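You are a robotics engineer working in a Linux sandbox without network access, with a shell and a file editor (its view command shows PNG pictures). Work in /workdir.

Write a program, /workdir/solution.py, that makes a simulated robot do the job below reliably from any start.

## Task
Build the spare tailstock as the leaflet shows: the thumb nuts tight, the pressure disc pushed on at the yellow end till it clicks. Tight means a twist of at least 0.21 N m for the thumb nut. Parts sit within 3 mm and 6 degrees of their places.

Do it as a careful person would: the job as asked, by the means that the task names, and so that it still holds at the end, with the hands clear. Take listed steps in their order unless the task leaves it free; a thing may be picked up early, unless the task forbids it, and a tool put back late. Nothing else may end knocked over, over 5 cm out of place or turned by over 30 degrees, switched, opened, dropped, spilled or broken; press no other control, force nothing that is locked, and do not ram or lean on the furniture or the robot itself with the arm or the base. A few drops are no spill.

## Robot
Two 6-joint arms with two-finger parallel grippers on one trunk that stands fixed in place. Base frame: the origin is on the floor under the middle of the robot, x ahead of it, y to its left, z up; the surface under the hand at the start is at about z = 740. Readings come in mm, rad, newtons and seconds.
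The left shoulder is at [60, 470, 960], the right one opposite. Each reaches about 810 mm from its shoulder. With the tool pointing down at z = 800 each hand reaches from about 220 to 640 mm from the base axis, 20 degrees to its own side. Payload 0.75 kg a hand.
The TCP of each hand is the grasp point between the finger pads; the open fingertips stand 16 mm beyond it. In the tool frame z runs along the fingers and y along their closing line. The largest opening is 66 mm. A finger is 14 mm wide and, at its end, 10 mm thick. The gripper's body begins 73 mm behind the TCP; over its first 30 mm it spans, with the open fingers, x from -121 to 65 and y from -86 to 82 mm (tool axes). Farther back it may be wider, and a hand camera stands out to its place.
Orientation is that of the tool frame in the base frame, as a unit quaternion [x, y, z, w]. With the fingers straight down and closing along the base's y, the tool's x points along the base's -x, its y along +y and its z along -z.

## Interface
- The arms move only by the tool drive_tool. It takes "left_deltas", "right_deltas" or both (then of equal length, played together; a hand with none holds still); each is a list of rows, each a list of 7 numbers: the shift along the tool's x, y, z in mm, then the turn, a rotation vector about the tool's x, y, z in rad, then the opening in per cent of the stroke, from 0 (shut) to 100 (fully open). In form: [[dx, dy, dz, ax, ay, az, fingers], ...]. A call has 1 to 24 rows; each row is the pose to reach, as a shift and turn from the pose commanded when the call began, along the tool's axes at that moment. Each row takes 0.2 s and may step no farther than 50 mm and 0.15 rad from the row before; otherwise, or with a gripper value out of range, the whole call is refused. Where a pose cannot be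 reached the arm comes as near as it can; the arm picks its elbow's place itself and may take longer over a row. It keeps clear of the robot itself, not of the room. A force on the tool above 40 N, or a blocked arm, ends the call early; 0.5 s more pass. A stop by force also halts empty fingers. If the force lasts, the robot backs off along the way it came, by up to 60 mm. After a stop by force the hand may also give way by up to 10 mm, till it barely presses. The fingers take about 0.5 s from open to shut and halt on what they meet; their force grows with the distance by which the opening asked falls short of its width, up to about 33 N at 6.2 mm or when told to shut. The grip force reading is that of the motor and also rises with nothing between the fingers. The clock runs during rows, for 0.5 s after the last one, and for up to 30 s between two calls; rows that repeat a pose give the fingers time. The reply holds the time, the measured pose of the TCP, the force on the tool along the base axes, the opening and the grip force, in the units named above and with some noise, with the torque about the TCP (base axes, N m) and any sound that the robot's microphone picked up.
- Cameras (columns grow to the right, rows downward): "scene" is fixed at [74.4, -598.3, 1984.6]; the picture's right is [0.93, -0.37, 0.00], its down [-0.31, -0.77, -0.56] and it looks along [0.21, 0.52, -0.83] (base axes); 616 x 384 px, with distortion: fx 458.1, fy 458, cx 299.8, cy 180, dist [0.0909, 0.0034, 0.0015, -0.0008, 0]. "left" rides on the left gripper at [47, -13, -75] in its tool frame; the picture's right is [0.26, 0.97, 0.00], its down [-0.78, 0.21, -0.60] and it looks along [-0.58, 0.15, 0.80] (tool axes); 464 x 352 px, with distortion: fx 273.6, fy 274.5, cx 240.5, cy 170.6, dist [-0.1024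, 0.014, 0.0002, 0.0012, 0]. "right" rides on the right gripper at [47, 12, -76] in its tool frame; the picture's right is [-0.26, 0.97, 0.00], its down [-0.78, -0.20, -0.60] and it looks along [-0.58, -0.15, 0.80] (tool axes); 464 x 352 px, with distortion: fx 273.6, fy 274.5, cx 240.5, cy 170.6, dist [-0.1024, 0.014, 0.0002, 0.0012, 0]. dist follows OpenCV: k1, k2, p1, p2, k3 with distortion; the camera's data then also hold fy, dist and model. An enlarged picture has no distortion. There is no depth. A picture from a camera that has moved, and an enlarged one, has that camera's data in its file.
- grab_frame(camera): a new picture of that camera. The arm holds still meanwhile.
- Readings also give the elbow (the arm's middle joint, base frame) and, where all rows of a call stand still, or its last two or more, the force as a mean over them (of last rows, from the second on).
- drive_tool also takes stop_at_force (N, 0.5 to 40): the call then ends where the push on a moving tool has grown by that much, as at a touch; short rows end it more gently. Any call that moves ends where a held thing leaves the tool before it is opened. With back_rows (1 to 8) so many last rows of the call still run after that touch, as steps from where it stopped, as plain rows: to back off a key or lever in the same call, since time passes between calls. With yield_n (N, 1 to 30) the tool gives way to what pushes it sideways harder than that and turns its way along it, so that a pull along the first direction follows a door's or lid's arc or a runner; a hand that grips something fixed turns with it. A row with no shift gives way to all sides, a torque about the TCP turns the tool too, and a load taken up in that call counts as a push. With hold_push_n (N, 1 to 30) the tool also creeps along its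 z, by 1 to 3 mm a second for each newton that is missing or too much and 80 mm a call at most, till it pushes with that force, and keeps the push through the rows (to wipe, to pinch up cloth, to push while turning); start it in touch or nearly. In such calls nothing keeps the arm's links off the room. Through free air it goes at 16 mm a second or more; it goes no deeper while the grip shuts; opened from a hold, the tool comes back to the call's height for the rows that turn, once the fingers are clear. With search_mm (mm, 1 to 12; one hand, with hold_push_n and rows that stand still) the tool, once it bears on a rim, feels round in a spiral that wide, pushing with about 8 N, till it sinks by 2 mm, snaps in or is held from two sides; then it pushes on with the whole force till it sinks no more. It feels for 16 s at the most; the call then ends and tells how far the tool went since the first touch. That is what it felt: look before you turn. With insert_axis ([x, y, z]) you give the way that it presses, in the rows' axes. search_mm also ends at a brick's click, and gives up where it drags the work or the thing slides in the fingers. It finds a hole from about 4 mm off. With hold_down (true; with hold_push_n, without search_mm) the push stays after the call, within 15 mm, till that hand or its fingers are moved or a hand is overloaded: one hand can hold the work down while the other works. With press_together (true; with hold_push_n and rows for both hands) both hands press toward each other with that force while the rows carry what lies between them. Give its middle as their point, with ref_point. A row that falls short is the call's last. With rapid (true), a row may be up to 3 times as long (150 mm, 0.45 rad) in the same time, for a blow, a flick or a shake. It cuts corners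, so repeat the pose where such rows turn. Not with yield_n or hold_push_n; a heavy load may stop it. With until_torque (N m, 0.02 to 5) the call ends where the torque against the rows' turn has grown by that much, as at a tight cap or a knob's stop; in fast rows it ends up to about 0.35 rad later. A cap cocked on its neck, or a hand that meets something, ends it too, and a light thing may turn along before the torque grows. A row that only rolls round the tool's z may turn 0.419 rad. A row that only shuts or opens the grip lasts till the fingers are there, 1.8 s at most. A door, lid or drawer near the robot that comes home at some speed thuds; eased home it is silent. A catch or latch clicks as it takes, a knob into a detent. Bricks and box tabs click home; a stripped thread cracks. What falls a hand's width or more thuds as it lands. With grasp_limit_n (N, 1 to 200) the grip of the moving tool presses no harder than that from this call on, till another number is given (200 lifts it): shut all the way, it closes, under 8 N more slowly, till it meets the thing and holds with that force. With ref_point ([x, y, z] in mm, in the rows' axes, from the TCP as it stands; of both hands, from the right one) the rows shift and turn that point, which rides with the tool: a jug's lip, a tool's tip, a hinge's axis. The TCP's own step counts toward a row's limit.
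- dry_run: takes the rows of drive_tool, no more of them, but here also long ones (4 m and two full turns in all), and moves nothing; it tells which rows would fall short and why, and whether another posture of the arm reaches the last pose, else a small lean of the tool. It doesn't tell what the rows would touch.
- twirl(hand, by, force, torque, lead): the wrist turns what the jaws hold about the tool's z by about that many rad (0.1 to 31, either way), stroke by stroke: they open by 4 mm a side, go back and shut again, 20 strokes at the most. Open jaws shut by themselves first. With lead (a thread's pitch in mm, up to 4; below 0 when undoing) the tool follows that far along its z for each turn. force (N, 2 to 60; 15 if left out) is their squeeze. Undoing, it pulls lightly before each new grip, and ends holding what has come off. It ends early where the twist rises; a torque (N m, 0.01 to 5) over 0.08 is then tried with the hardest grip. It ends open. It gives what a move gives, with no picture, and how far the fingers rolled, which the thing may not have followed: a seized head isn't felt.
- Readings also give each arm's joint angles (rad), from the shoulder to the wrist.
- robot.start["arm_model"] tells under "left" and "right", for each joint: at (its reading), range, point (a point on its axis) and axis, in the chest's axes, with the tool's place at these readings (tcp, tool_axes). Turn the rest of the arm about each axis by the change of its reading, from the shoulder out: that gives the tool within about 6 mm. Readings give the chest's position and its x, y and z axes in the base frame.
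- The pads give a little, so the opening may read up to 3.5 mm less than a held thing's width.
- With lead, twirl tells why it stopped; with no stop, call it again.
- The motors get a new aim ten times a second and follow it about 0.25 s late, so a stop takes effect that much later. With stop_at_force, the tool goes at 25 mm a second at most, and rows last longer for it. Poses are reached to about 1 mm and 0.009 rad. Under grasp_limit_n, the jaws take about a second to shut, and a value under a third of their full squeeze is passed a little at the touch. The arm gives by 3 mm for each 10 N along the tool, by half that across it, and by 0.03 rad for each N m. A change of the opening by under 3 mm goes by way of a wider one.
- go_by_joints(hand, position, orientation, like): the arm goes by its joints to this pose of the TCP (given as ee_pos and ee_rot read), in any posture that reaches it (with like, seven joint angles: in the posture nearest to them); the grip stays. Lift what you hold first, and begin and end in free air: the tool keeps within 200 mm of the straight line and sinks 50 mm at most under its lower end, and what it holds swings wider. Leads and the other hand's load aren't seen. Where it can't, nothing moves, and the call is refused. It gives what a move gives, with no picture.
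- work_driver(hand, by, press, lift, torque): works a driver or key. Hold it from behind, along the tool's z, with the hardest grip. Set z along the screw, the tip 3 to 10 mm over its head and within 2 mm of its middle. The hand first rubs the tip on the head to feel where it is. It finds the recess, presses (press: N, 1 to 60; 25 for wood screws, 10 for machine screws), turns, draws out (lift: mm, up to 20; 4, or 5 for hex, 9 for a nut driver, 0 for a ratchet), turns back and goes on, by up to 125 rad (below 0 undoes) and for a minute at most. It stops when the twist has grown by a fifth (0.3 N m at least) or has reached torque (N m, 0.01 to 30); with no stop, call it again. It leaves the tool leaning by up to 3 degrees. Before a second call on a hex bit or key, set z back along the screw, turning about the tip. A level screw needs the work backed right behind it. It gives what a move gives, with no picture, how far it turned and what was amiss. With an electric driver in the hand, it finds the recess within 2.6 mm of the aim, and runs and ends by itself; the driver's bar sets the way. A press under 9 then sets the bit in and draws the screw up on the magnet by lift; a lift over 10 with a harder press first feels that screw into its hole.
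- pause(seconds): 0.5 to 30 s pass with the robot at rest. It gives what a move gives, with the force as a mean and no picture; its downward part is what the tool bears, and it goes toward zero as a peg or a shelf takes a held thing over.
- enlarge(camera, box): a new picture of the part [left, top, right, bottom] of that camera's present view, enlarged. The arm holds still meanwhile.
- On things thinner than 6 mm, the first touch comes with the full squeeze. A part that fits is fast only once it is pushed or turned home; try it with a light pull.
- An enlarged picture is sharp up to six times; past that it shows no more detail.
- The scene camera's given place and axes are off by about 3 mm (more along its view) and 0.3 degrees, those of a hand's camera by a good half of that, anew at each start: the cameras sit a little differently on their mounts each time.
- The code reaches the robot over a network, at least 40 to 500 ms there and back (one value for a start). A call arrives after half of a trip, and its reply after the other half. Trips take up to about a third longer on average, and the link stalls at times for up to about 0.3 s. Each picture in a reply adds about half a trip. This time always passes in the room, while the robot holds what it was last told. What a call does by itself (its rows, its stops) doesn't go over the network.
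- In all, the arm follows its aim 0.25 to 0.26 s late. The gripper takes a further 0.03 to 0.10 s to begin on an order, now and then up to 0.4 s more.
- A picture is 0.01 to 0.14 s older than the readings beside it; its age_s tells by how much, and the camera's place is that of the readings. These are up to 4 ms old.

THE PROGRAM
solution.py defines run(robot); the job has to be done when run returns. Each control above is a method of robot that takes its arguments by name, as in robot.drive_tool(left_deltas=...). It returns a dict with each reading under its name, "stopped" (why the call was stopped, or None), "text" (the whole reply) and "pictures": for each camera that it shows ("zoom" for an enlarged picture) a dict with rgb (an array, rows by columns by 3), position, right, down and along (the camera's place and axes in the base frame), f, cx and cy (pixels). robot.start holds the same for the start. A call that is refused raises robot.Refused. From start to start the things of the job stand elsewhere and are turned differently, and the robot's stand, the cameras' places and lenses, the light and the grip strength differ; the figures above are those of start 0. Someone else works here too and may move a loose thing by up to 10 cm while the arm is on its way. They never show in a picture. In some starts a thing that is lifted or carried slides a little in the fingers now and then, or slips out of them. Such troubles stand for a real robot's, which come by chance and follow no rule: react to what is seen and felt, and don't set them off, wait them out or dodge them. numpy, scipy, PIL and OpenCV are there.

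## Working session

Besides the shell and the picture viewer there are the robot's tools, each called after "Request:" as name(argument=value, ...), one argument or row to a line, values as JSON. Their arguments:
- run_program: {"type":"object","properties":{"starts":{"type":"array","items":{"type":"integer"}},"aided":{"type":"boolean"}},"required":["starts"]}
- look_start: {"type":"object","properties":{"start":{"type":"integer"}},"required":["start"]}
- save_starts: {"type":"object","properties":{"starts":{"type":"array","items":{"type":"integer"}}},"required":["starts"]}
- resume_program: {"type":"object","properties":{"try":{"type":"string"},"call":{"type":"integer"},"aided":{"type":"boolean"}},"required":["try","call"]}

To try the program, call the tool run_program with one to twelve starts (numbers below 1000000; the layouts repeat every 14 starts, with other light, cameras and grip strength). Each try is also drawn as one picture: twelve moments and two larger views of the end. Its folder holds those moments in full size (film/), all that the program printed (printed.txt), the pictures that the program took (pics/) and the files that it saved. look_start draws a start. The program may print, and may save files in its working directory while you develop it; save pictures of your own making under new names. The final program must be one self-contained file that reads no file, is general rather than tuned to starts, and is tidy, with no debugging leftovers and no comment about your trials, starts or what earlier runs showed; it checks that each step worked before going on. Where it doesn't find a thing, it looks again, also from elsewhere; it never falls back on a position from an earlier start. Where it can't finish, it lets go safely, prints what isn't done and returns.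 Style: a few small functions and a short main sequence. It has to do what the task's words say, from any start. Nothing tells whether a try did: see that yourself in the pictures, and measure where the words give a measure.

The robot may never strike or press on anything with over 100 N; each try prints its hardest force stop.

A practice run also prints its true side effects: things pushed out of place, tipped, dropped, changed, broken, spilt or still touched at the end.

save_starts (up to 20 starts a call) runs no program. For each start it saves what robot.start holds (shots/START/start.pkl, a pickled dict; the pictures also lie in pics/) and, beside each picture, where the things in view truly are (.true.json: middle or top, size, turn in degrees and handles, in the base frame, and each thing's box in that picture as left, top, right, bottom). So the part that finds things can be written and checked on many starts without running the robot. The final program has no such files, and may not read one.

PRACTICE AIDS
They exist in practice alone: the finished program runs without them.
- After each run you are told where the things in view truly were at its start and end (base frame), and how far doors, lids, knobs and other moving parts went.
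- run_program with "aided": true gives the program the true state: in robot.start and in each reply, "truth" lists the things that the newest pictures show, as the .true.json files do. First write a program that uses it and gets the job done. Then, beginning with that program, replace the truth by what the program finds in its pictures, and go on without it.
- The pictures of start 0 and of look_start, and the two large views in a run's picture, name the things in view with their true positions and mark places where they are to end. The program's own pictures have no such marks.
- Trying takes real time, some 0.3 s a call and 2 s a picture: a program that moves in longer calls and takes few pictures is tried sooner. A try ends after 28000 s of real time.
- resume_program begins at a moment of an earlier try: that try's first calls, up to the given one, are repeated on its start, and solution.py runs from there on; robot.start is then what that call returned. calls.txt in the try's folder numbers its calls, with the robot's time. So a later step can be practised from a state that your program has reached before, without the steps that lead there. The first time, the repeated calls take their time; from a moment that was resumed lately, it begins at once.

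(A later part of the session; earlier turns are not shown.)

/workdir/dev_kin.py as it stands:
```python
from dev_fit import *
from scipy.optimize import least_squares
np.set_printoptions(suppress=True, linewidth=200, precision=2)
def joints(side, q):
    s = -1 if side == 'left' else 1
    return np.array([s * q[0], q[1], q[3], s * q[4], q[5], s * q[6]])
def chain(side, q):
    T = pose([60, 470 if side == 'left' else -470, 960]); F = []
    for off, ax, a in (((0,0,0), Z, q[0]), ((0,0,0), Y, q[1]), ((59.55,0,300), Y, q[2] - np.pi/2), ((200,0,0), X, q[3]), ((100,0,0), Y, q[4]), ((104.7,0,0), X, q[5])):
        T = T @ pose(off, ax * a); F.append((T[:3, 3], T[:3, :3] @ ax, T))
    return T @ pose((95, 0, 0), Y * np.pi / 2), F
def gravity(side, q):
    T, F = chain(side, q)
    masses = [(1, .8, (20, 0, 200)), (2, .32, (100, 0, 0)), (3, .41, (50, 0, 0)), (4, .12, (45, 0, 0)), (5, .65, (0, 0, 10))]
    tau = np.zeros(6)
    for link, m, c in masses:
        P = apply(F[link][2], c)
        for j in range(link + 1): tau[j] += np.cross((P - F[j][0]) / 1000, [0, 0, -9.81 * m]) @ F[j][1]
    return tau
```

```bash
cd /workdir && cat dev_models.py dev_fit.py explib.py exp.py
```

```text
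from src.a_geom import *
GREEN, BRASS, STEEL, DARK, YELLOW, WOOD, GREY = range(7)
def hole(x, y, z, r): return (lathe([(r, z - 2), (r, z + 0.02)], at=(x, y, 0), sides=16), DARK)
def m_plate(d):
    P = [(box((-d['w'], d['w']), (d['ys'], d['yb']), (0, d['h'])), STEEL), (box((-d['w'], d['w']), (d['yf'], d['ys']), (0, d['h'] + .01)), YELLOW)]
    for x in (-d['sx'], d['sx']):
        for y in (-d['sy'], d['sy']):
            P.append((lathe([(d['r'], 5), (d['r'], d['top'] - d['ch']), (d['r'] - d['ch'], d['top'])], at=(x, y, 0), sides=16), GREY))
    for x in (-d['bx'], d['bx']):
        P.append((lathe([(d['br'], 5), (d['br'], d['bt'])], at=(x, d['by'], 0), sides=16), GREY))
    return P
D_plate = dict(w=80, ys=-87, yb=103, yf=-103, h=14, sx=44, sy=52, r=4, top=88, ch=1, bx=62, by=90, br=7, bt=20)
def m_block(d):
    ys = (-d['w'], d['w'])
    P = [(prism([(-d['l'], 0), (d['l'], 0), (d['l'], d['f0']), (d['t0'], d['f1']), (-d['t0'], d['f1']), (-d['l'], d['f0'])], ys), GREEN),
         (box((-d['p'] - 1, d['p'] + 1), ys, (5, d['pf'])), GREEN)]
    for s in both_sides(prism([(d['p'], 5), (d['t0'], 5), (d['t0'], d['f1']), (d['t1'], d['h']), (d['p'] + d['cx'], d['h']), (d['p'], d['h'] - d['cz'])], ys)): P.append((s, GREEN))
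    return P + [hole(s * d['sx'], 0, d['h'], d['r']) for s in (1, -1)]
D_block = dict(w=14, l=70, f0=12, f1=16, t0=60, t1=58, h=42, p=17.3, pf=25, cx=2, cz=3, sx=44, r=5)
def m_shell(d):
    P = []
    n = 8
    a = np.linspace(0, np.pi, n + 1)
    bore = [(d['r'] * np.cos(t), d['h'] - d['r'] * np.sin(t)) for t in a]
    for ys, half, z0, cx, cz in (((-d['yi'] - .5, d['yi'] + .5), d['b'], d['z0'], 0.6, 0.6), ((d['yi'], d['yo']), d['f'], 0, d['cx'], d['cz']), ((-d['yo'], -d['yi']), d['f'], 0, d['cx'], d['cz'])):
        for s in both_sides(prism([(d['r'], z0), (half - cx, z0), (half, z0 + cz), (half, d['h']), (d['r'], d['h'])], ys)): P.append((s, BRASS))
        for p, q in zip(bore, bore[1:]): P.append((prism([p, q, (p[0], z0), (q[0], z0)], ys), BRASS))
    return P
D_shell = dict(r=10.2, h=21, yi=14.5, yo=18.5, b=17, f=23, z0=4, cx=4, cz=4)
def m_cap(d):
    ys = (-d['w'], d['w'])
    P = [(s, GREEN) for s in both_sides(box((d['p'], d['l']), ys, (0, d['e'])))]
    arch = [(d['ax'], d['e']), (d['ax'] * .75, d['a3']), (d['ax'] * .5, d['a2']), (d['ax'] * .25, d['a1']), (0, d['a0'])]
    for s in both_sides(prism([(d['p'], d['e'] - 2), (d['ax'], d['e'] - 2)] + arch[:2] + [(d['p'], d['pf'] + 1)], ys)): P.append((s, GREEN))
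    top = [(d['ax'] * .75, d['pf'])] + arch[1:]
    P.append((prism(top + [(-x, z) for x, z in top[:-1]], ys), GREEN))
    P.append((lathe([(d['n0'], 25), (d['n0'], d['nz'])], sides=12), BRASS)); P.append((lathe([(d['n1'], 25), (d['n1'], d['nt'])], sides=12), BRASS))
    return P + [hole(s * d['sx'], 0, d['e'], d['r']) for s in (1, -1)]
D_cap = dict(w=14, l=58, e=14, p=17.3, pf=17, ax=30, a3=22, a2=26, a1=28.3, a0=29, n0=4, nz=32, n1=2.5, nt=38, sx=44, r=5)
def m_nut(d):
    return [(lathe([(d['r'], 0), (d['r'], 26.9 - 5)]), GREY), (lathe([(d['R'], d['z']), (d['R'], d['h'])]), STEEL), hole(0, 0, d['h'], d['ht']),
            (lathe([(d['hb'], -.02), (d['hb'], 2)], sides=16), DARK)]
D_nut = dict(r=8, R=13.6, z=14, h=27, ht=4.5, hb=4.5)
def m_spindle(d):
    L = lambda pr, m: (lathe(pr, axis=1), m)
    return [L([(d['r0'] - 1, d['y0']), (d['r0'], d['y0'] + 1), (d['r0'], d['y1'] + 3)], STEEL), L([(d['r'], d['y1']), (d['r'], d['y2'])], STEEL),
            L([(d['R'] - d['c'], d['a0']), (d['R'], d['a0'] + d['c']), (d['R'], d['a1'] - d['c']), (d['R'] - d['c'], d['a1'])], DARK),
            L([(d['R'] - d['c'], d['b0']), (d['R'], d['b0'] + d['c']), (d['R'], d['b1'] - d['c']), (d['R'] - d['c'], d['b1'])], DARK)]
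D_spindle = dict(r0=8, r=10, R=15, c=.7, y0=-92, y1=-75, y2=92, a0=-3, a1=4, b0=44, b1=51)
def m_disc(d):
    L = lambda pr, m: (lathe(pr, axis=1, sides=32), m)
    return [L([(d['R'], d['y0']), (d['R'], d['y1'])], GREY), L([(d['r'], d['y1'] - 3), (d['r'], d['y2'])], GREY), L([(d['rb'], d['y2'] - 2), (d['rb'], d['y2'] + .02)], DARK),
            L([(d['rd'], d['y0'] + 2), (d['rd'], d['y0'] - .3), (d['rd'] * .5, d['yd'])], STEEL)]
D_disc = dict(R=28, r=17, rb=8.3, rd=15, y0=-14, y1=-2, y2=17.5, yd=-17.5)
import pickle, glob
from dev_models import *
class Pic:
    def __init__(s, p):
        rgb = np.asarray(p['rgb'], np.uint8); s.raw = p
        s.f = np.array([p['f'], p.get('fy', p['f'])]); s.c = np.array([p['cx'], p['cy']]) - OFF
        s.valid = np.ones(rgb.shape[:2], np.uint8)
        if 'dist' in p:
            K = np.array([[s.f[0], 0, s.c[0]], [0, s.f[1], s.c[1]], [0, 0, 1]])
            rgb = cv2.undistort(rgb, K, np.array(p['dist'], float))
        s.rgb = rgb; s.img = cv2.GaussianBlur(np.sqrt(rgb.astype(np.float32) / 255), (0, 0), 0.6)
        s.T = np.eye(4); s.T[:3] = np.c_[p['right'], p['down'], p['along'], p['position']]
        u, _, vt = np.linalg.svd(s.T[:3, :3]); s.T[:3, :3] = u @ vt
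        s.H, s.W = rgb.shape[:2]
        s.black = cv2.dilate(cv2.morphologyEx((rgb.max(2) < 48).astype(np.uint8), cv2.MORPH_OPEN, np.ones((25, 25))), np.ones((7, 7)))
    def px(s, P): return P[..., :2] / P[..., 2:] * s.f + s.c
OFF = 0.5
def visible(pic, solid, T, others=(), step_px=4):
    eye = inv(T)[:3, 3]; dist = norm(eye - solid.centre)
    ends, t = solid.outline(eye, step_px * dist / pic.f[0])
    a, b = solid.vertices[ends[:, 0]], solid.vertices[ends[:, 1]]
    P = apply(T, a + (b - a) * t); D = (b - a) @ T[:3, :3].T
    uv = pic.px(P); ok = (P[:, 2] > 10) & (uv > 3).all(1) & (uv < [pic.W - 4, pic.H - 4]).all(1)
    ends, t, P, D, uv = ends[ok], t[ok], P[ok], D[ok], uv[ok]
    side = unit(np.cross(P, D)); rays = unit(np.vstack([P + 0.08 * side, P - 0.08 * side]))
    dep, nor, pai = np.full(len(rays), 1e6), np.zeros((len(rays), 3)), np.full(len(rays), -1)
    for S, U in [(solid, T), *others]:
        d, n, p = S.cast(inv(U)[:3, 3], rays @ U[:3, :3]); m = d < dep
        dep[m], nor[m], pai[m] = d[m], n[m] @ U[:3, :3].T, p[m]
    dep, nor, pai = dep.reshape(2, -1), nor.reshape(2, -1, 3), pai.reshape(2, -1)
    r = norm(P)
    ok = (dep.max(0) > r - 0.6) & (dep.min(0) > r - 4) & (dep.min(0) < r + 4) & ((abs(dep[0] - dep[1]) > 2) | (np.sum(nor[0] * nor[1], 1) < 0.88) | (pai[0] != pai[1]))
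    ok &= pic.black[uv[:, 1].astype(int), uv[:, 0].astype(int)] == 0
    return ends[ok], t[ok], uv[ok], unit(side[ok, :2])
def profiles(pic, uv, n, R):
    s = np.arange(-R - 1, R + 1.1, 0.5, dtype=np.float32); tan = n[:, ::-1] * [1, -1]
    acc = 0
    for k in (-1.2, 0, 1.2):
        g = (uv[:, None] + s[None, :, None] * n[:, None] + k * tan[:, None]).astype(np.float32)
        acc = acc + cv2.remap(pic.img, g[..., 0], g[..., 1], cv2.INTER_CUBIC, borderMode=cv2.BORDER_REPLICATE) / 3
    return s[2:-2], norm(acc[:, 3:-1] - acc[:, 1:-3])
def pull(s, g, at, sigma, floor=0.012):
    peak = np.zeros_like(g); m = (g[:, 1:-1] > g[:, :-2]) & (g[:, 1:-1] >= g[:, 2:]); peak[:, 1:-1] = m * g[:, 1:-1]
    loc = np.tile(s, (len(g), 1)); loc[:, 1:-1] += m * 0.25 * (g[:, 2:] - g[:, :-2]) / np.maximum(2 * g[:, 1:-1] - g[:, 2:] - g[:, :-2], 1e-6)
    w = peak ** 2 / (peak ** 2 + 0.05 ** 2) * np.exp(-0.5 * ((loc - at[:, None]) / sigma) ** 2)
    tot = w.sum(1)
    return (w * loc).sum(1) / (tot + 1e-9), tot / (tot + 0.15)
def coarse(pic, solid, T, R=40):
    """best image shift + small spin, returned as corrected T"""
    gx, gy = cv2.Sobel(pic.img, -1, 1, 0) / 8, cv2.Sobel(pic.img, -1, 0, 1) / 8
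    ends, t, uv, n = visible(pic, solid, T, step_px=6)
    th = np.arange(8) * np.pi / 8
    G = np.stack([norm(gx * np.cos(a) + gy * np.sin(a)) for a in th]); G = G / (G + 0.03); G = G - G.mean(0) * 0.8
    G = np.stack([cv2.GaussianBlur(g, (0, 0), 1.5) for g in G]); G = np.pad(G, ((0, 0), (2 * R, 2 * R), (2 * R, 2 * R)))
    best = (-1e9,); c = uv.mean(0)
    for spin in np.arange(-.08, .081, .02):
        for sc in (.94, .97, 1, 1.03, 1.06):
            M = sc * np.array([[np.cos(spin), -np.sin(spin)], [np.sin(spin), np.cos(spin)]])
            q = np.round((uv - c) @ M.T + c).astype(int) + 2 * R; k = np.round((np.arctan2(n[:, 1], n[:, 0]) + spin) / np.pi * 8).astype(int) % 8
            acc = np.zeros((2 * R + 1, 2 * R + 1), np.float32)
            for (u, v), j in zip(q, k): acc += G[j, v - R:v + R + 1, u - R:u + R + 1]
            j = np.unravel_index(acc.argmax(), acc.shape)
            if acc.max() > best[0]: best = (acc.max(), spin, sc, np.array([j[1] - R, j[0] - R]))
    _, spin, sc, sh = best
    z = apply(T, solid.centre)[2]; C = np.r_[(c - pic.c) / pic.f, 1] * z; C2 = np.r_[(c + sh - pic.c) / pic.f, 1] * z / sc
    return pose(C2) @ turned(unit(C), spin) @ pose(-C) @ T
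def draw(pic, items, scale=1):
    im = cv2.resize(pic.rgb, None, fx=scale, fy=scale, interpolation=cv2.INTER_CUBIC).copy()
    for i, (solid, T) in enumerate(items):
        for u, v in visible(pic, solid, T, items[:i] + items[i + 1:], step_px=3)[2]:
            cv2.circle(im, (int(round(((u + .5) * scale - .5) * 16)), int(round(((v + .5) * scale - .5) * 16))), 8, (255, 0, 0), -1, cv2.LINE_AA, 4)
    return im
def tile(ims, cols, out='tmp/a.png'):
    h = max(i.shape[0] for i in ims); w = max(i.shape[1] for i in ims)
    W = np.zeros((h * ((len(ims) + cols - 1) // cols), w * cols, 3), np.uint8)
    for k, im in enumerate(ims): W[k // cols * h:k // cols * h + im.shape[0], k % cols * w:k % cols * w + im.shape[1]] = im
    cv2.imwrite(out, W[..., ::-1])
def bundle(model, dims, fixed, views, sigmas=(6, 4, 3, 2, 1.5, 1, 1, .8, .8), dim_sigma=2.0, pose_sigma=(10, .08)):
    """views: list of [pic, T_cam_obj]; refines T's and dims"""
    d = dict(dims); names = [k for k in d if k not in fixed]; nd = len(names)
    T0 = [T.copy() for _, T in views]
    for it, sg in enumerate(sigmas):
        S = Solid(model(d)); V = S.vertices
        dV = [(np.vstack([p for p, _ in model({**d, k: d[k] + .01})]) - V) / .01 for k in names]
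        rows = []
        for i, (pic, T) in enumerate(views):
            ends, t, uv, n = visible(pic, S, T)
            at = lambda V: V[ends[:, 0]] * (1 - t) + V[ends[:, 1]] * t
            P = at(V); J = np.zeros((len(P), nd + 6 * len(views)))
            for k in range(nd): J[:, k] = np.sum((pic.px(apply(T, P + .01 * at(dV[k]))) - uv) * n, 1) / .01
            for k in range(6):
                e = np.eye(6)[k] * 1e-4; J[:, nd + 6 * i + k] = np.sum((pic.px(apply(T @ pose(e[:3], e[3:]), P)) - uv) * n, 1) / 1e-4
            rows.append((J, *profiles(pic, uv, n, int(3 * sg + 2))))
        prior = np.r_[np.full(nd, 1 / (dim_sigma if it else .01) ** 2), np.tile(np.repeat(1 / np.square(pose_sigma), 3), len(views))]
        off = np.r_[[d[k] - dims[k] for k in names], np.concatenate([twist(inv(A) @ T) for A, (_, T) in zip(T0, views)])]
        x = np.zeros(len(prior))
        for _ in range(8):
            A, b, res = np.diag(prior), -prior * off, []
            for J, s, g in rows:
                m, w = pull(s, g, J @ x, sg); A = A + (J.T * w) @ J / 4; b = b + J.T @ (w * m) / 4
                res.append((np.sqrt(np.sum(w * (m - J @ x) ** 2) / w.sum()), w.mean()))
            x = np.linalg.solve(A, b)
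        for k, nme in enumerate(names): d[nme] += x[k]
        for i, v in enumerate(views): v[1] = v[1] @ pose(x[nd + 6 * i:nd + 6 * i + 3], x[nd + 6 * i + 3:nd + 6 * i + 6])
    sd = np.sqrt(np.diag(np.linalg.inv(A)))
    print('rms,w', np.round(res, 2).tolist())
    print({k: (round(float(d[k]), 2), round(float(sd[i]), 2)) for i, k in enumerate(names)})
    return d
def load(path): return pickle.load(open(glob.glob(path + '/log.pkl')[0], 'rb'))
import numpy as np, pickle, time
from scipy.spatial.transform import Rotation as Rot

DOWN = np.diag([-1.0, 1.0, -1.0])
def Rz(a): return Rot.from_rotvec([0, 0, a]).as_matrix()
def Ry(a): return Rot.from_rotvec([0, a, 0]).as_matrix()
def Rx(a): return Rot.from_rotvec([a, 0, 0]).as_matrix()
LOG = []
STATE = {}
def note(r):
    for k, v in r.items():
        if k not in ('pictures',): STATE[k] = v
    return r

class Arm:
    def __init__(s, robot, side):
        s.robot, s.side = robot, side
        note(robot.start)
        s.p, s.R = s.read()
        s.g = 100
    def read(s):
        return np.array(STATE[s.side + '_ee_pos']), Rot.from_quat(STATE[s.side + '_ee_rot']).as_matrix()
    def rows(s, rows, **kw):
        return note(s.robot.drive_tool(**{s.side + '_deltas': [list(map(float, r)) for r in rows]}, **kw))
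    def move(s, p=None, R=None, g=None, step=40, rstep=0.14, **kw):
        p = s.p if p is None else np.array(p, float); R = s.R if R is None else R
        if g is not None: s.g = g
        while True:
            d = s.R.T @ (p - s.p); w = Rot.from_matrix(s.R.T @ R).as_rotvec()
            n = max(1, int(np.ceil(max(np.linalg.norm(d) / step, np.linalg.norm(w) / rstep))))
            m = min(n, 24)
            r = s.rows([[*(d * k / n), *(w * k / n), s.g] for k in range(1, m + 1)], **kw)
            if r['stopped']:
                print('STOP', r['stopped']); s.p, s.R = s.read(); return r
            s.p = s.p + s.R @ d * m / n; s.R = s.R @ Rot.from_rotvec(w * m / n).as_matrix()
            if m == n: return r

def shot(robot, cam, tag='', box=None):
    r = robot.grab_frame(camera=cam) if box is None else robot.enlarge(camera=cam, box=[int(round(b)) for b in box])
    p = dict(list(r['pictures'].values())[0])
    p['cam'] = cam; p['tag'] = tag; p['state'] = {k: v for k, v in STATE.items() if k not in ('text', 'arm_model')}
    p['truth'] = r.get('truth'); p['box'] = box
    LOG.append(p)
    return p
def project(p, X):
    d = np.asarray(X, float) - p['position']
    z = d @ p['along']; x = (d @ p['right']) / z; y = (d @ p['down']) / z
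    if 'dist' in p:
        r2 = x * x + y * y; k = 1 + p['dist'][0] * r2 + p['dist'][1] * r2 * r2; x, y = x * k, y * k
    return np.array([p['cx'] + p['f'] * x, p['cy'] + p['f'] * y])
def save(name='log.pkl'):
    pickle.dump(LOG, open(name, 'wb'))
def zoom_at(robot, cam, p, c, size, tag):
    H, W = p['rgb'].shape[:2]
    u, v = project(p, c)
    w = np.clip(p['f'] * size / 2 / ((np.array(c) - p['position']) @ p['along']), W / 12, W / 2)
    h = w * H / W
    u = np.clip(u, w, W - w); v = np.clip(v, h, H - h)
    return shot(robot, cam, tag, [max(0, u - w), max(0, v - h), min(W, u + w), min(H, v + h)])
def view(robot, A, c, tag, yaw=0, dist=190, pitch=0, size=150, ray=-0.35, safe=900, full=True):
    Rt = Rz(yaw) @ DOWN @ Ry(pitch)
    sg = 1 if A.side == 'left' else -1
    cam = np.array([47, -13 * sg, -75.])
    ray = np.array([ray, -ray * .26 * sg, np.sqrt(1 - ray * ray)])
    tcp = np.array(c) - Rt @ ray * dist - Rt @ cam
    if A.p[2] < safe: A.move([A.p[0], A.p[1], safe])
    A.move([tcp[0], tcp[1], max(tcp[2], safe)], Rt); r = A.move(tcp, Rt)
    print(tag, np.round(tcp), r[A.side + '_ee_pos'], r[A.side + '_ee_rot'], r[A.side + '_wrist_force'])
    p = shot(robot, A.side, tag)
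    if size: zoom_at(robot, A.side, p, c, size, tag)
    return p
def reach(A, p, R):
    w = np.array(p) - 199.7 * R[:, 2]
    return np.linalg.norm(w - [60, 470 if A.side == 'left' else -470, 960])
def unit(v): return v / np.linalg.norm(v)
def aim(A, c, yaw, pitch, roll, dist, ray=-0.3):
    Rt = Rz(yaw) @ DOWN @ Ry(pitch) @ Rx(roll)
    sg = 1 if A.side == 'left' else -1
    ray = np.array([ray, -ray * .26 * sg, np.sqrt(1 - ray * ray)])
    return np.array(c) - Rt @ ray * dist - Rt @ np.array([47, -13 * sg, -75.]), Rt
def run(robot):
    rng = np.random.default_rng(0)
    try:
        for side, P in (('left', (445, 150, 900)), ('right', (330, -350, 900))):
            A = JArm(robot, side)
            T = pose(P) @ DOWN; A.jump(T); q0 = ik(A.S, T); print(A.r['text'])
            for _ in range(6): A.pause(.5, 'creep')
            A.pause(5, 'creep')
            for k in list(range(1, 11)) + list(range(9, -11, -1)) + list(range(-9, 1)):
                A.play([q0 + k * np.array([.003, .006, -.006, .004, .004, .004])], 'ramp')
            for _ in range(4): A.pause(.5, 'creep2')
            F = np.array([.006, .022, -.02, .008, .012, .008])
            for n, rep in ((8, 1), (8, 2)):
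                for t in range(5):
                    q = q0 + rng.normal(size=6) * .015
                    A.play([q + F * a * (-1) ** k for k, a in enumerate(np.linspace(1.5, .4, n)) for _ in range(rep)] + [q], f'dither{rep}')
            A.jump(pose((300, 470 if side == 'left' else -470, 1000)) @ DOWN)
    finally:
        pickle.dump(LOG, open('log.pkl', 'wb'))
```

View /workdir/start0/pics/000_scene.png

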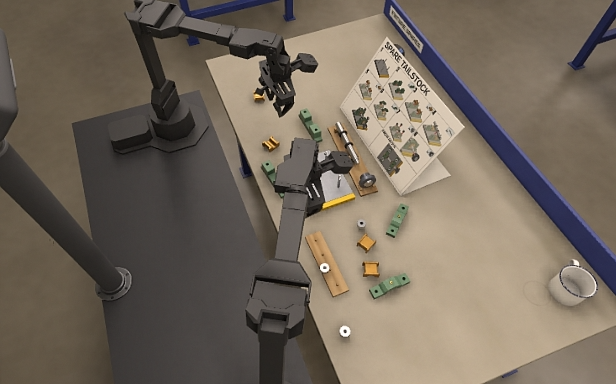

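```bash
cd /workdir && cat dev_armx.py | head -80; cat lsheet.py ortho.py plot.py t6.py; cat shots/3/pics/000_scene.true.json | head -c 4000; ls shots/3 shots/3/pics
```

```text
import cv2
import numpy as np
from scipy.spatial import ConvexHull
from scipy.spatial.transform import Rotation

# ------------------------------------------------------------------ poses and solids

X, Y, Z = np.eye(3)


def pose(shift=(0, 0, 0), turn=(0, 0, 0)):
    """A 4 x 4 pose from a shift (mm) and a rotation vector (rad)."""
    T = np.eye(4)
    T[:3, :3] = cv2.Rodrigues(np.array(turn, float))[0]
    T[:3, 3] = shift
    return T


def turned(axis, angle):
    return pose(turn=np.multiply(axis, angle))


def shifted(T, shift):
    return pose(shift) @ T


def inv(T):
    out = np.eye(4)
    out[:3, :3] = T[:3, :3].T
    out[:3, 3] = -T[:3, :3].T @ T[:3, 3]
    return out


def apply(T, points):
    return np.asarray(points) @ T[:3, :3].T + T[:3, 3]


def twist(T):
    """Shift and rotation vector of a pose, as six numbers."""
    return np.r_[T[:3, 3], Rotation.from_matrix(T[:3, :3]).as_rotvec()]


def norm(v, axis=-1):
    return np.linalg.norm(v, axis=axis)


def unit(v):
    return v / np.maximum(np.linalg.norm(v, axis=-1, keepdims=True), 1e-9)


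def box(xs, ys, zs):
    return np.array([(x, y, z) for x in xs for y in ys for z in zs], float)


def prism(outline, ys):
    """A convex outline of (x, z) points, drawn out along y."""
    return np.array([(x, y, z) for x, z in outline for y in ys], float)


def lathe(profile, axis=2, at=(0, 0, 0), sides=24):
    """A convex profile of (radius, height) points, spun round the y or z axis."""
    a = np.arange(sides) * 2 * np.pi / sides
    grow = 2 / (1 + np.cos(np.pi / sides))
    points = np.array([(grow * r * c, grow * r * s, h) for r, h in profile for c, s in zip(np.cos(a), np.sin(a))])
    return (points if axis == 2 else points[:, [0, 2, 1]]) + at


def both_sides(points, axis=0):
    return [points, points * (1 - 2 * np.eye(3)[axis])]


class Solid:
    """A union of convex pieces; each piece is given as (points, paint)."""

    def __init__(self, pieces):
        self.pieces = pieces
        self.vertices = np.vstack([points for points, _ in pieces])
        self.paints = np.array([paint for _, paint in pieces])
        planes, edges, normals, base = [], [], [], 0
        for points, _ in pieces:
import sys,pickle
from PIL import Image, ImageDraw
log=pickle.load(open(sys.argv[1],'rb'))
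if len(sys.argv)==2:
    print([(i,p['tag'],'z' if p['box'] else '') for i,p in enumerate(log)]); sys.exit()
cols=int(sys.argv[2]); scale=float(sys.argv[3]); idx=eval(sys.argv[4])
ims=[Image.fromarray(log[i]['rgb'].astype('uint8')) for i in idx]
w=int(max(i.width for i in ims)*scale); h=int(max(i.height for i in ims)*scale)
W=Image.new('RGB',(w*cols,h*((len(ims)+cols-1)//cols)))
for k,(im,i) in enumerate(zip(ims,idx)):
    if scale!=1: im=im.resize((int(im.width*scale),int(im.height*scale)),Image.LANCZOS)
    ImageDraw.Draw(im).text((4,4),f"{i} {log[i]['tag']}",fill=(255,0,0))
    W.paste(im,((k%cols)*w,(k//cols)*h))
W.save('tmp/a.png')
import pickle,glob,numpy as np,cv2
def proj(p,X):
    d=X-p['position']; z=d@p['along']; x=d@p['right']/z; y=d@p['down']/z
    if 'dist' in p:
        r2=x*x+y*y; k=1+p['dist'][0]*r2+p['dist'][1]*r2*r2; x,y=x*k,y*k
    return p['cx']+p['f']*x,p['cy']+p['f']*y
S=1.7
xs=np.arange(720,190,-S); ys=np.arange(620,-520,-S)
G=np.stack(np.broadcast_arrays(xs[:,None],ys[None,:],752.),-1)
outs=[]
for i in range(14):
    log=pickle.load(open(glob.glob(f'runs/00[67]_start{i}/log.pkl')[0],'rb'))
    out=np.zeros(G.shape,np.uint8)
    for p in log:
        u,v=proj(p,G); H,W=p['rgb'].shape[:2]
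        ok=(u>0)&(u<W-1)&(v>0)&(v<H-1)
        im=cv2.remap(p['rgb'].astype(np.uint8),u.astype('f4'),v.astype('f4'),cv2.INTER_LINEAR)
        out[ok]=im[ok]
    px=lambda x,y:(int((620-y)/S),int((720-x)/S))
    for sg in(1,-1): cv2.circle(out,px(60,470*sg),int(590/S),(255,0,0) if sg>0 else (0,0,255),1)
    for x in range(200,720,100):
        for y in range(-500,620,100): cv2.circle(out,px(x,y),1,(0,0,0),-1)
    cv2.circle(out,px(400,0),4,(0,0,0),1)
    cv2.putText(out,str(i),(5,20),0,.7,(255,255,0),2)
    outs.append(out)
for k,(a,b) in enumerate(((0,8),(8,14))):
    cv2.imwrite(f'tmp/o{k}.png',np.vstack([np.hstack(outs[j:j+2]) for j in range(a,b,2)])[...,::-1])
import cv2, numpy as np
def plot(x, y, line=True, title='', size=(230, 200)):
    x, y = np.array(x, float), np.array(y, float); W, H = size
    im = np.full((H, W, 3), 255, np.uint8)
    x0, x1, y0, y1 = x.min(), x.max() + 1e-9, y.min(), y.max() + 1e-9
    px = lambda a, b: (int(15 + (a - x0) / (x1 - x0) * (W - 30)), int(H - 15 - (b - y0) / (y1 - y0) * (H - 40)))
    cv2.line(im, px(x0, 0), px(x1, 0), (200, 200, 200)); cv2.line(im, px(0, y0), px(0, y1), (200, 200, 200))
    for i in range(len(x)):
        cv2.circle(im, px(x[i], y[i]), 2, (200, 0, 0), -1)
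        if line and i: cv2.line(im, px(x[i - 1], y[i - 1]), px(x[i], y[i]), (0, 0, 200))
    cv2.putText(im, f'{title} x {x0:.3g}..{x1:.3g} y {y0:.3g}..{y1:.3g}', (2, 12), 0, .36, (0, 0, 0)); cv2.rectangle(im, (0, 0), (W - 1, H - 1), (0, 0, 0))
    return im
from dev_kin import *
W0, out, x0 = pickle.load(open('tmp/kin2.pkl', 'rb'))
for o in out:
    o['qq'] = joints(o['side'], o['q']); o['tau'] = gravity(o['side'], o['qq'])
    T, F = chain(o['side'], o['qq'])
mount = {'left': pose([46.68, -12.57, -76.84], [-0.5442, -0.4186, 1.2635]), 'right': pose([46.86, 12.23, -74.83], [-0.4492, -0.5828, 1.7575])}
def predict(x, o):
    k = 0 if o['side'] == 'left' else 1
    dq = x[k*6:k*6+6] + x[24:30] * o['tau'] + x[33:39] * np.tanh(o['tau'] / .03)
    cam = chain(o['side'], o['qq'] + dq)[0] @ mount[o['side']] @ pose(x[12+k*6:15+k*6], x[15+k*6:18+k*6])
    return inv(cam) @ pose([x[30], x[31], x[39]]) @ W0 @ pose(turn=Z * x[32])
def res1(x, o): return twist(inv(predict(x, o)) @ o['T']) * [1,1,1,57.3,57.3,57.3]
for name, kc, kb in (('offsets', 1e-6, 1e-6), ('compl', .03, 1e-6), ('both', .03, .01)):
    sig = np.r_[np.full(12, .05), np.tile([2,2,2,.004,.004,.004], 2), np.full(6, kc), 10, 10, .005, np.full(6, kb), 1]
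    x = np.zeros(40); wt = 1 / np.array([.4,.4,.4,.15,.15,.1])
    f = lambda x: np.r_[np.concatenate([res1(x, o) * wt for o in out]), x / sig]
    for it in range(3):
        r = f(x); J = np.array([(f(x + np.eye(40)[i] * sig[i] * 1e-3) - r) / 1e-3 for i in range(40)]).T
        w = 1 / np.sqrt(1 + (r / 2) ** 2) if it else np.ones(len(r)); w[-40:] = 1
        x = x - sig * np.linalg.lstsq(J * w[:, None], r * w, rcond=None)[0]
    print(name, 'offsets deg', x[:12] * 57.3, '\ncam', x[12:24] * np.tile([1,1,1,57,57,57], 2), '\ncompl deg/Nm', x[24:30] * 57.3, 'plate', x[30:33], x[39], 'play', x[33:39] * 57.3)
    print('rms', np.array([res1(x, o) for o in out]).std(0), 'hyst', np.array([res1(x, o) for o in out[24:36]]).std(0), np.array([res1(x, o) for o in out[60:]]).std(0))
print(np.array([o['tau'] for o in out]).mean(0), np.array([o['tau'] for o in out]).std(0))
for o in out[24:36]+out[60:]: print(o['side'], o['tag'], res1(x, o))
# command against reading, in joint space
def ik(side, T, q):
    for _ in range(6):
        A, F = chain(side, q); J = np.array([np.r_[np.cross(a, A[:3, 3] - p), a] for p, a, _ in F]).T
        q = q + np.linalg.solve(J, np.r_[T[:3, 3] - A[:3, 3], twist(T @ inv(A))[3:]])
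    return q
for o in out[12:36]:
    T = np.eye(4); T[:3, 3], T[:3, :3] = o['cmd']; print(o['tag'], np.round((o['qq'] - ik(o['side'], T, o['qq'])) * 1000), o['tau'])
{"time_s": 0.0, "things": [{"name": "bearing half", "centre": [520.0, 502.0, 750.0], "size": [37.0, 46.0, 21.0], "yaw": -89.0, "tilt": 0, "foot_top_z": [740.0, 761.0], "box": [174, 230, 192, 248]}, {"name": "bearing half", "centre": [432.0, -196.0, 750.0], "size": [37.0, 46.0, 21.0], "yaw": -113.0, "tilt": 180, "foot_top_z": [740.0, 761.0], "box": [357, 156, 371, 170]}, {"name": "bearing block", "centre": [341.0, 340.0, 761.0], "size": [28.0, 140.0, 42.0], "yaw": 132.0, "tilt": 0, "foot_top_z": [740.0, 782.0], "box": [234, 239, 279, 261]}, {"name": "bearing cap", "centre": [540.0, -206.0, 759.0], "size": [28.0, 116.0, 38.0], "yaw": -150.0, "tilt": 0, "foot_top_z": [740.0, 778.0], "box": [339, 135, 354, 159]}, {"name": "bearing half", "centre": [452.0, 393.0, 750.0], "size": [37.0, 46.0, 21.0], "yaw": -50.0, "tilt": 0, "foot_top_z": [740.0, 761.0], "box": [214, 229, 232, 244]}, {"name": "bearing half", "centre": [629.0, -196.0, 750.0], "size": [37.0, 46.0, 21.0], "yaw": -85.0, "tilt": 180, "foot_top_z": [740.0, 761.0], "box": [323, 128, 338, 141]}, {"name": "bearing block", "centre": [415.0, 509.0, 761.0], "size": [28.0, 140.0, 42.0], "yaw": 168.0, "tilt": 0, "foot_top_z": [740.0, 782.0], "box": [174, 247, 220, 275]}, {"name": "bearing cap", "centre": [550.0, -45.0, 759.0], "size": [28.0, 116.0, 38.0], "yaw": 66.0, "tilt": 0, "foot_top_z": [740.0, 778.0], "box": [305, 150, 319, 176]}, {"name": "steel spindle", "centre": [601.0, 240.0, 773.0], "size": [30.0, 30.0, 184.0], "yaw": 176.0, "tilt": 90, "foot_top_z": [757.0, 789.0], "box": [213, 172, 260, 197]}, {"name": "thumb nut", "centre": [428.0, -101.0, 753.0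], "size": [28.0, 27.0, 27.0], "yaw": 127.0, "tilt": 180, "foot_top_z": [740.0, 767.0], "box": [341, 170, 349, 180]}, {"name": "thumb nut", "centre": [324.0, -181.0, 762.0], "size": [28.0, 27.0, 27.0], "yaw": -85.0, "tilt": 0, "foot_top_z": [749.0, 776.0], "box": [378, 175, 386, 184]}, {"name": "thumb nut", "centre": [320.0, -239.0, 762.0], "size": [28.0, 27.0, 27.0], "yaw": -15.0, "tilt": 0, "foot_top_z": [749.0, 776.0], "box": [390, 168, 399, 177]}, {"name": "thumb nut", "centre": [362.0, -327.0, 753.0], "size": [28.0, 27.0, 27.0], "yaw": 148.0, "tilt": 0, "foot_top_z": [740.0, 767.0], "box": [400, 153, 408, 162]}, {"name": "pressure disc", "centre": [589.0, 79.0, 777.0], "size": [56.0, 56.0, 35.0], "yaw": 178.0, "tilt": 90, "foot_top_z": [748.0, 806.0], "box": [279, 159, 285, 172]}, {"name": "nut board", "centre": [333.0, -180.0, 748.0], "size": [200.0, 50.0, 17.0], "yaw": -91.0, "tilt": 0, "foot_top_z": [740.0, 757.0], "box": [353, 166, 405, 200]}, {"name": "spindle rest", "centre": [597.0, 196.0, 755.0], "size": [300.0, 60.0, 31.0], "yaw": -94.0, "tilt": 0, "foot_top_z": [740.0, 771.0], "box": [208, 166, 291, 208]}]}shots/3:
pics
start.pkl

shots/3/pics:
000_left.json
000_left.png
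000_left.true.json
000_right.json
000_right.png
000_right.true.json
000_scene.json
000_scene.png
000_scene.true.json
```

View /workdir/tmp/o0.png

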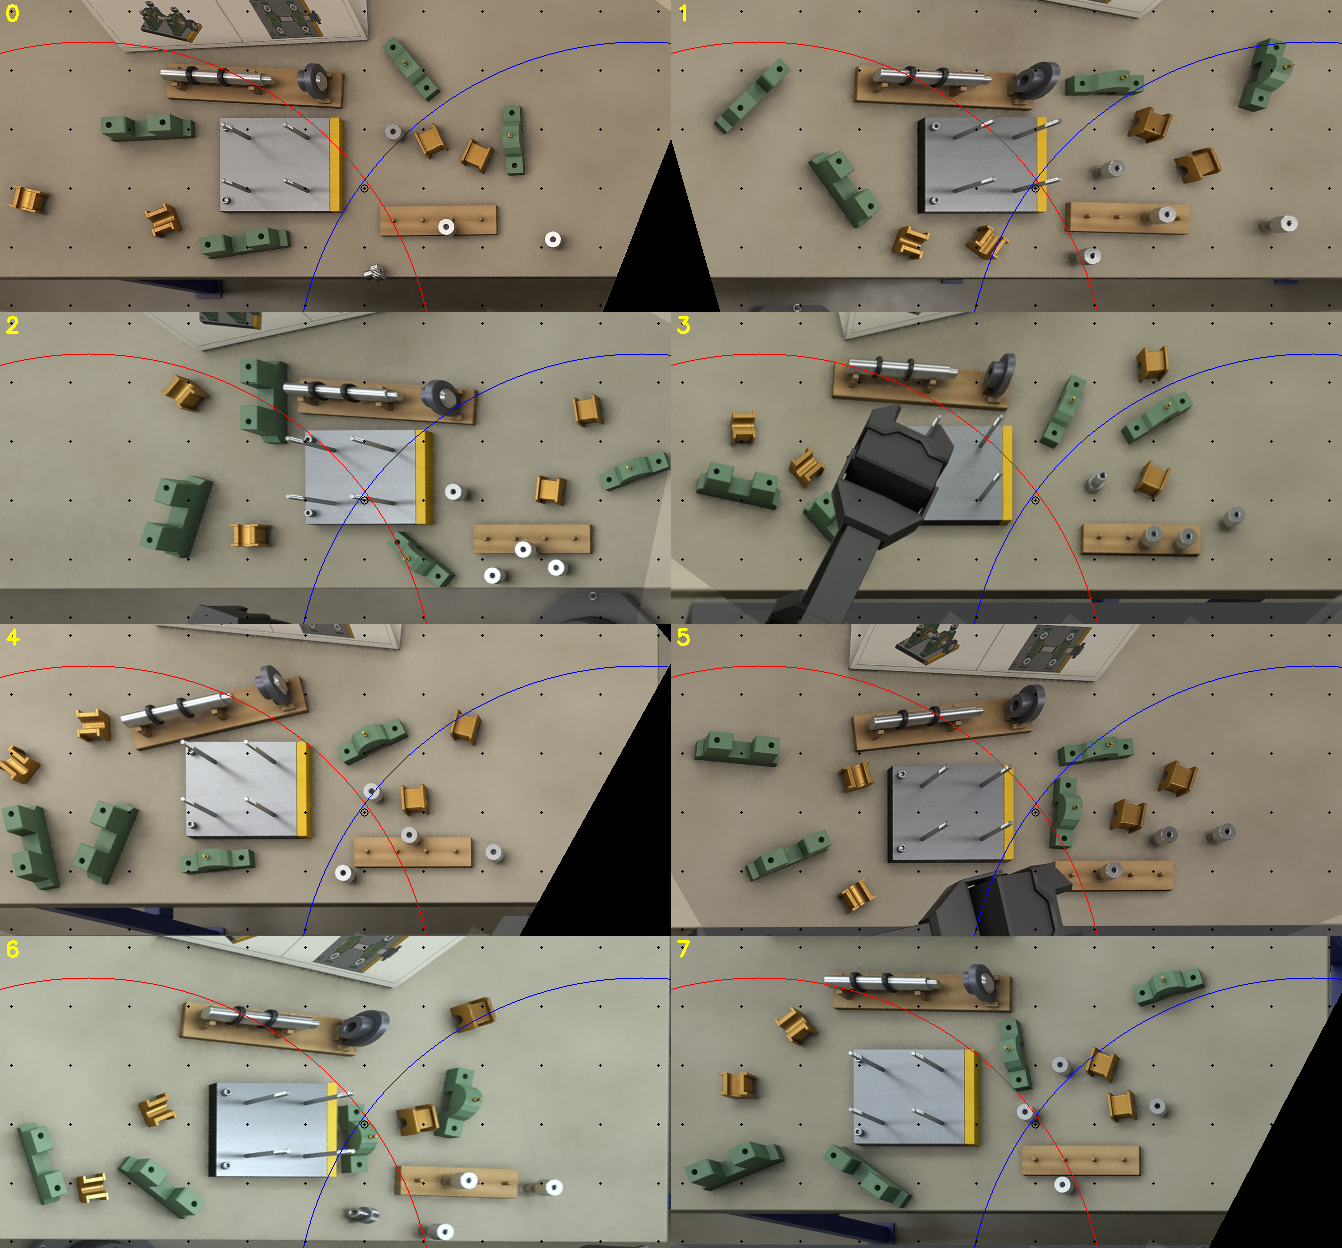

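View /workdir/tmp/o1.png

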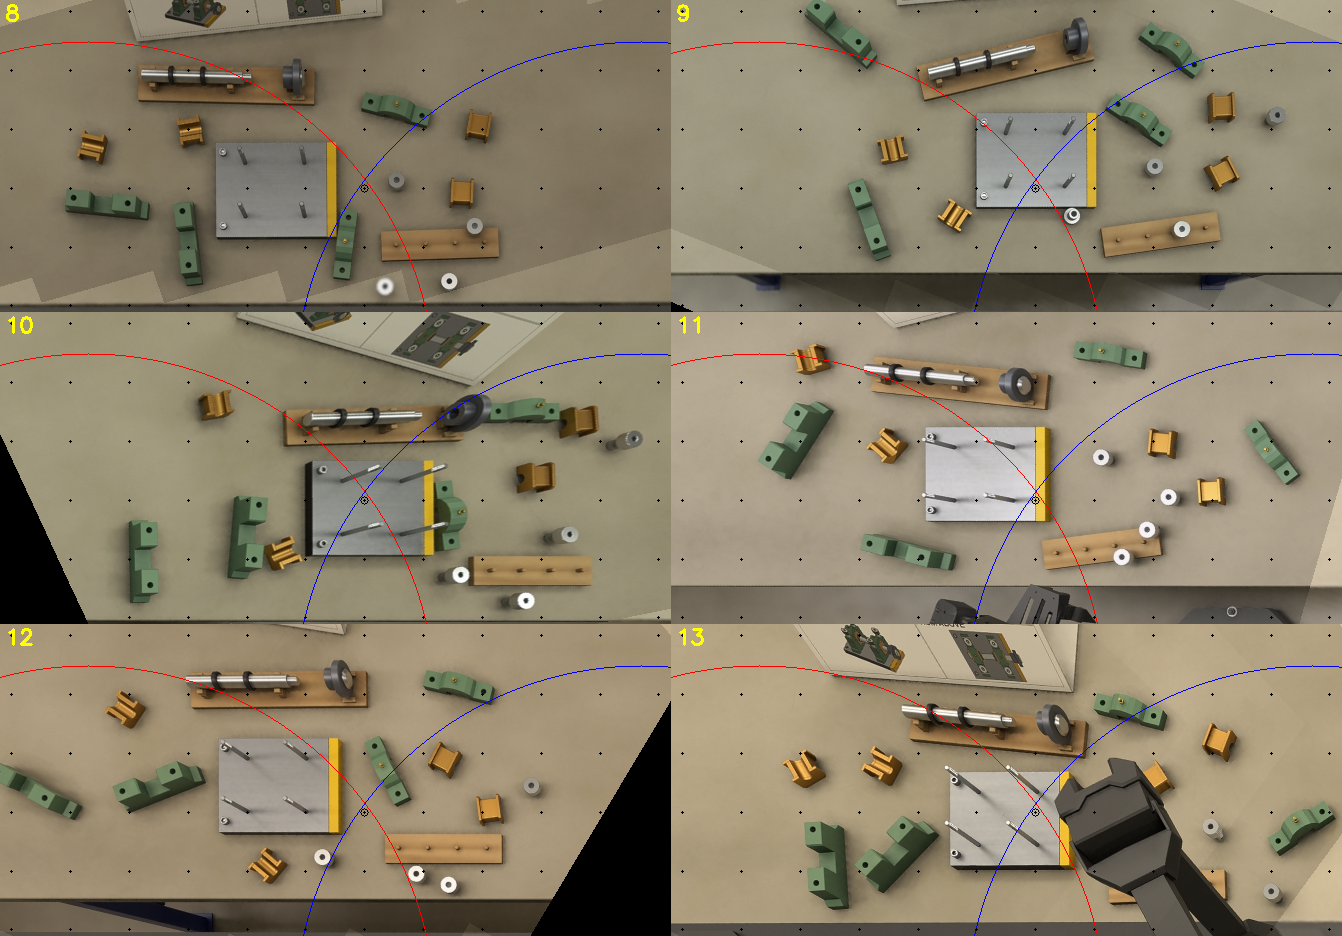

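```bash
cd /workdir && python3 lsheet.py runs/005_start3/log.pkl && python3 lsheet.py runs/005_start3/log.pkl 4 0.8 "[0,1,2,3,4,5,6,7,24,25,26,27,28,29,56,57,58,59,60,61,62,63]"
```

```text
[(0, 'fingers', ''), (1, 'fingers', ''), (2, 'fingers', ''), (3, 'fingers', ''), (4, 'fingers', ''), (5, 'fingers', ''), (6, 'fingers', ''), (7, 'fingers', ''), (8, 'half', ''), (9, 'half', 'z'), (10, 'half', ''), (11, 'half', 'z'), (12, 'half', ''), (13, 'half', 'z'), (14, 'half', ''), (15, 'half', 'z'), (16, 'block', ''), (17, 'block', 'z'), (18, 'block', ''), (19, 'block', 'z'), (20, 'block', ''), (21, 'block', 'z'), (22, 'block', ''), (23, 'block', 'z'), (24, 'spindle', ''), (25, 'spindle', 'z'), (26, 'spindle', ''), (27, 'spindle', 'z'), (28, 'spindle', ''), (29, 'spindle', 'z'), (30, 'plate', ''), (31, 'plate', ''), (32, 'plate', ''), (33, 'plate', ''), (34, 'plate', ''), (35, 'plate', ''), (36, 'plate', ''), (37, 'leaflet', ''), (38, 'leaflet', 'z'), (39, 'leaflet', 'z'), (40, 'leaflet', 'z'), (41, 'leaflet', 'z'), (42, 'cap', ''), (43, 'cap', 'z'), (44, 'cap', ''), (45, 'cap', 'z'), (46, 'cap', ''), (47, 'cap', 'z'), (48, 'cap', ''), (49, 'cap', 'z'), (50, 'upper', ''), (51, 'upper', 'z'), (52, 'upper', ''), (53, 'upper', 'z'), (54, 'upper', ''), (55, 'upper', 'z'), (56, 'nutup', ''), (57, 'nutup', 'z'), (58, 'nutup', ''), (59, 'nutup', 'z'), (60, 'nut', ''), (61, 'nut', 'z'), (62, 'nut', ''), (63, 'nut', 'z'), (64, 'disc', ''), (65, 'disc', 'z'), (66, 'disc', ''), (67, 'disc', 'z'), (68, 'disc', ''), (69, 'disc', 'z'), (70, 'plate', ''), (71, 'plate', ''), (72, 'plate', ''), (73, 'plate', ''), (74, 'plate', ''), (75, 'plate', '')]
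```

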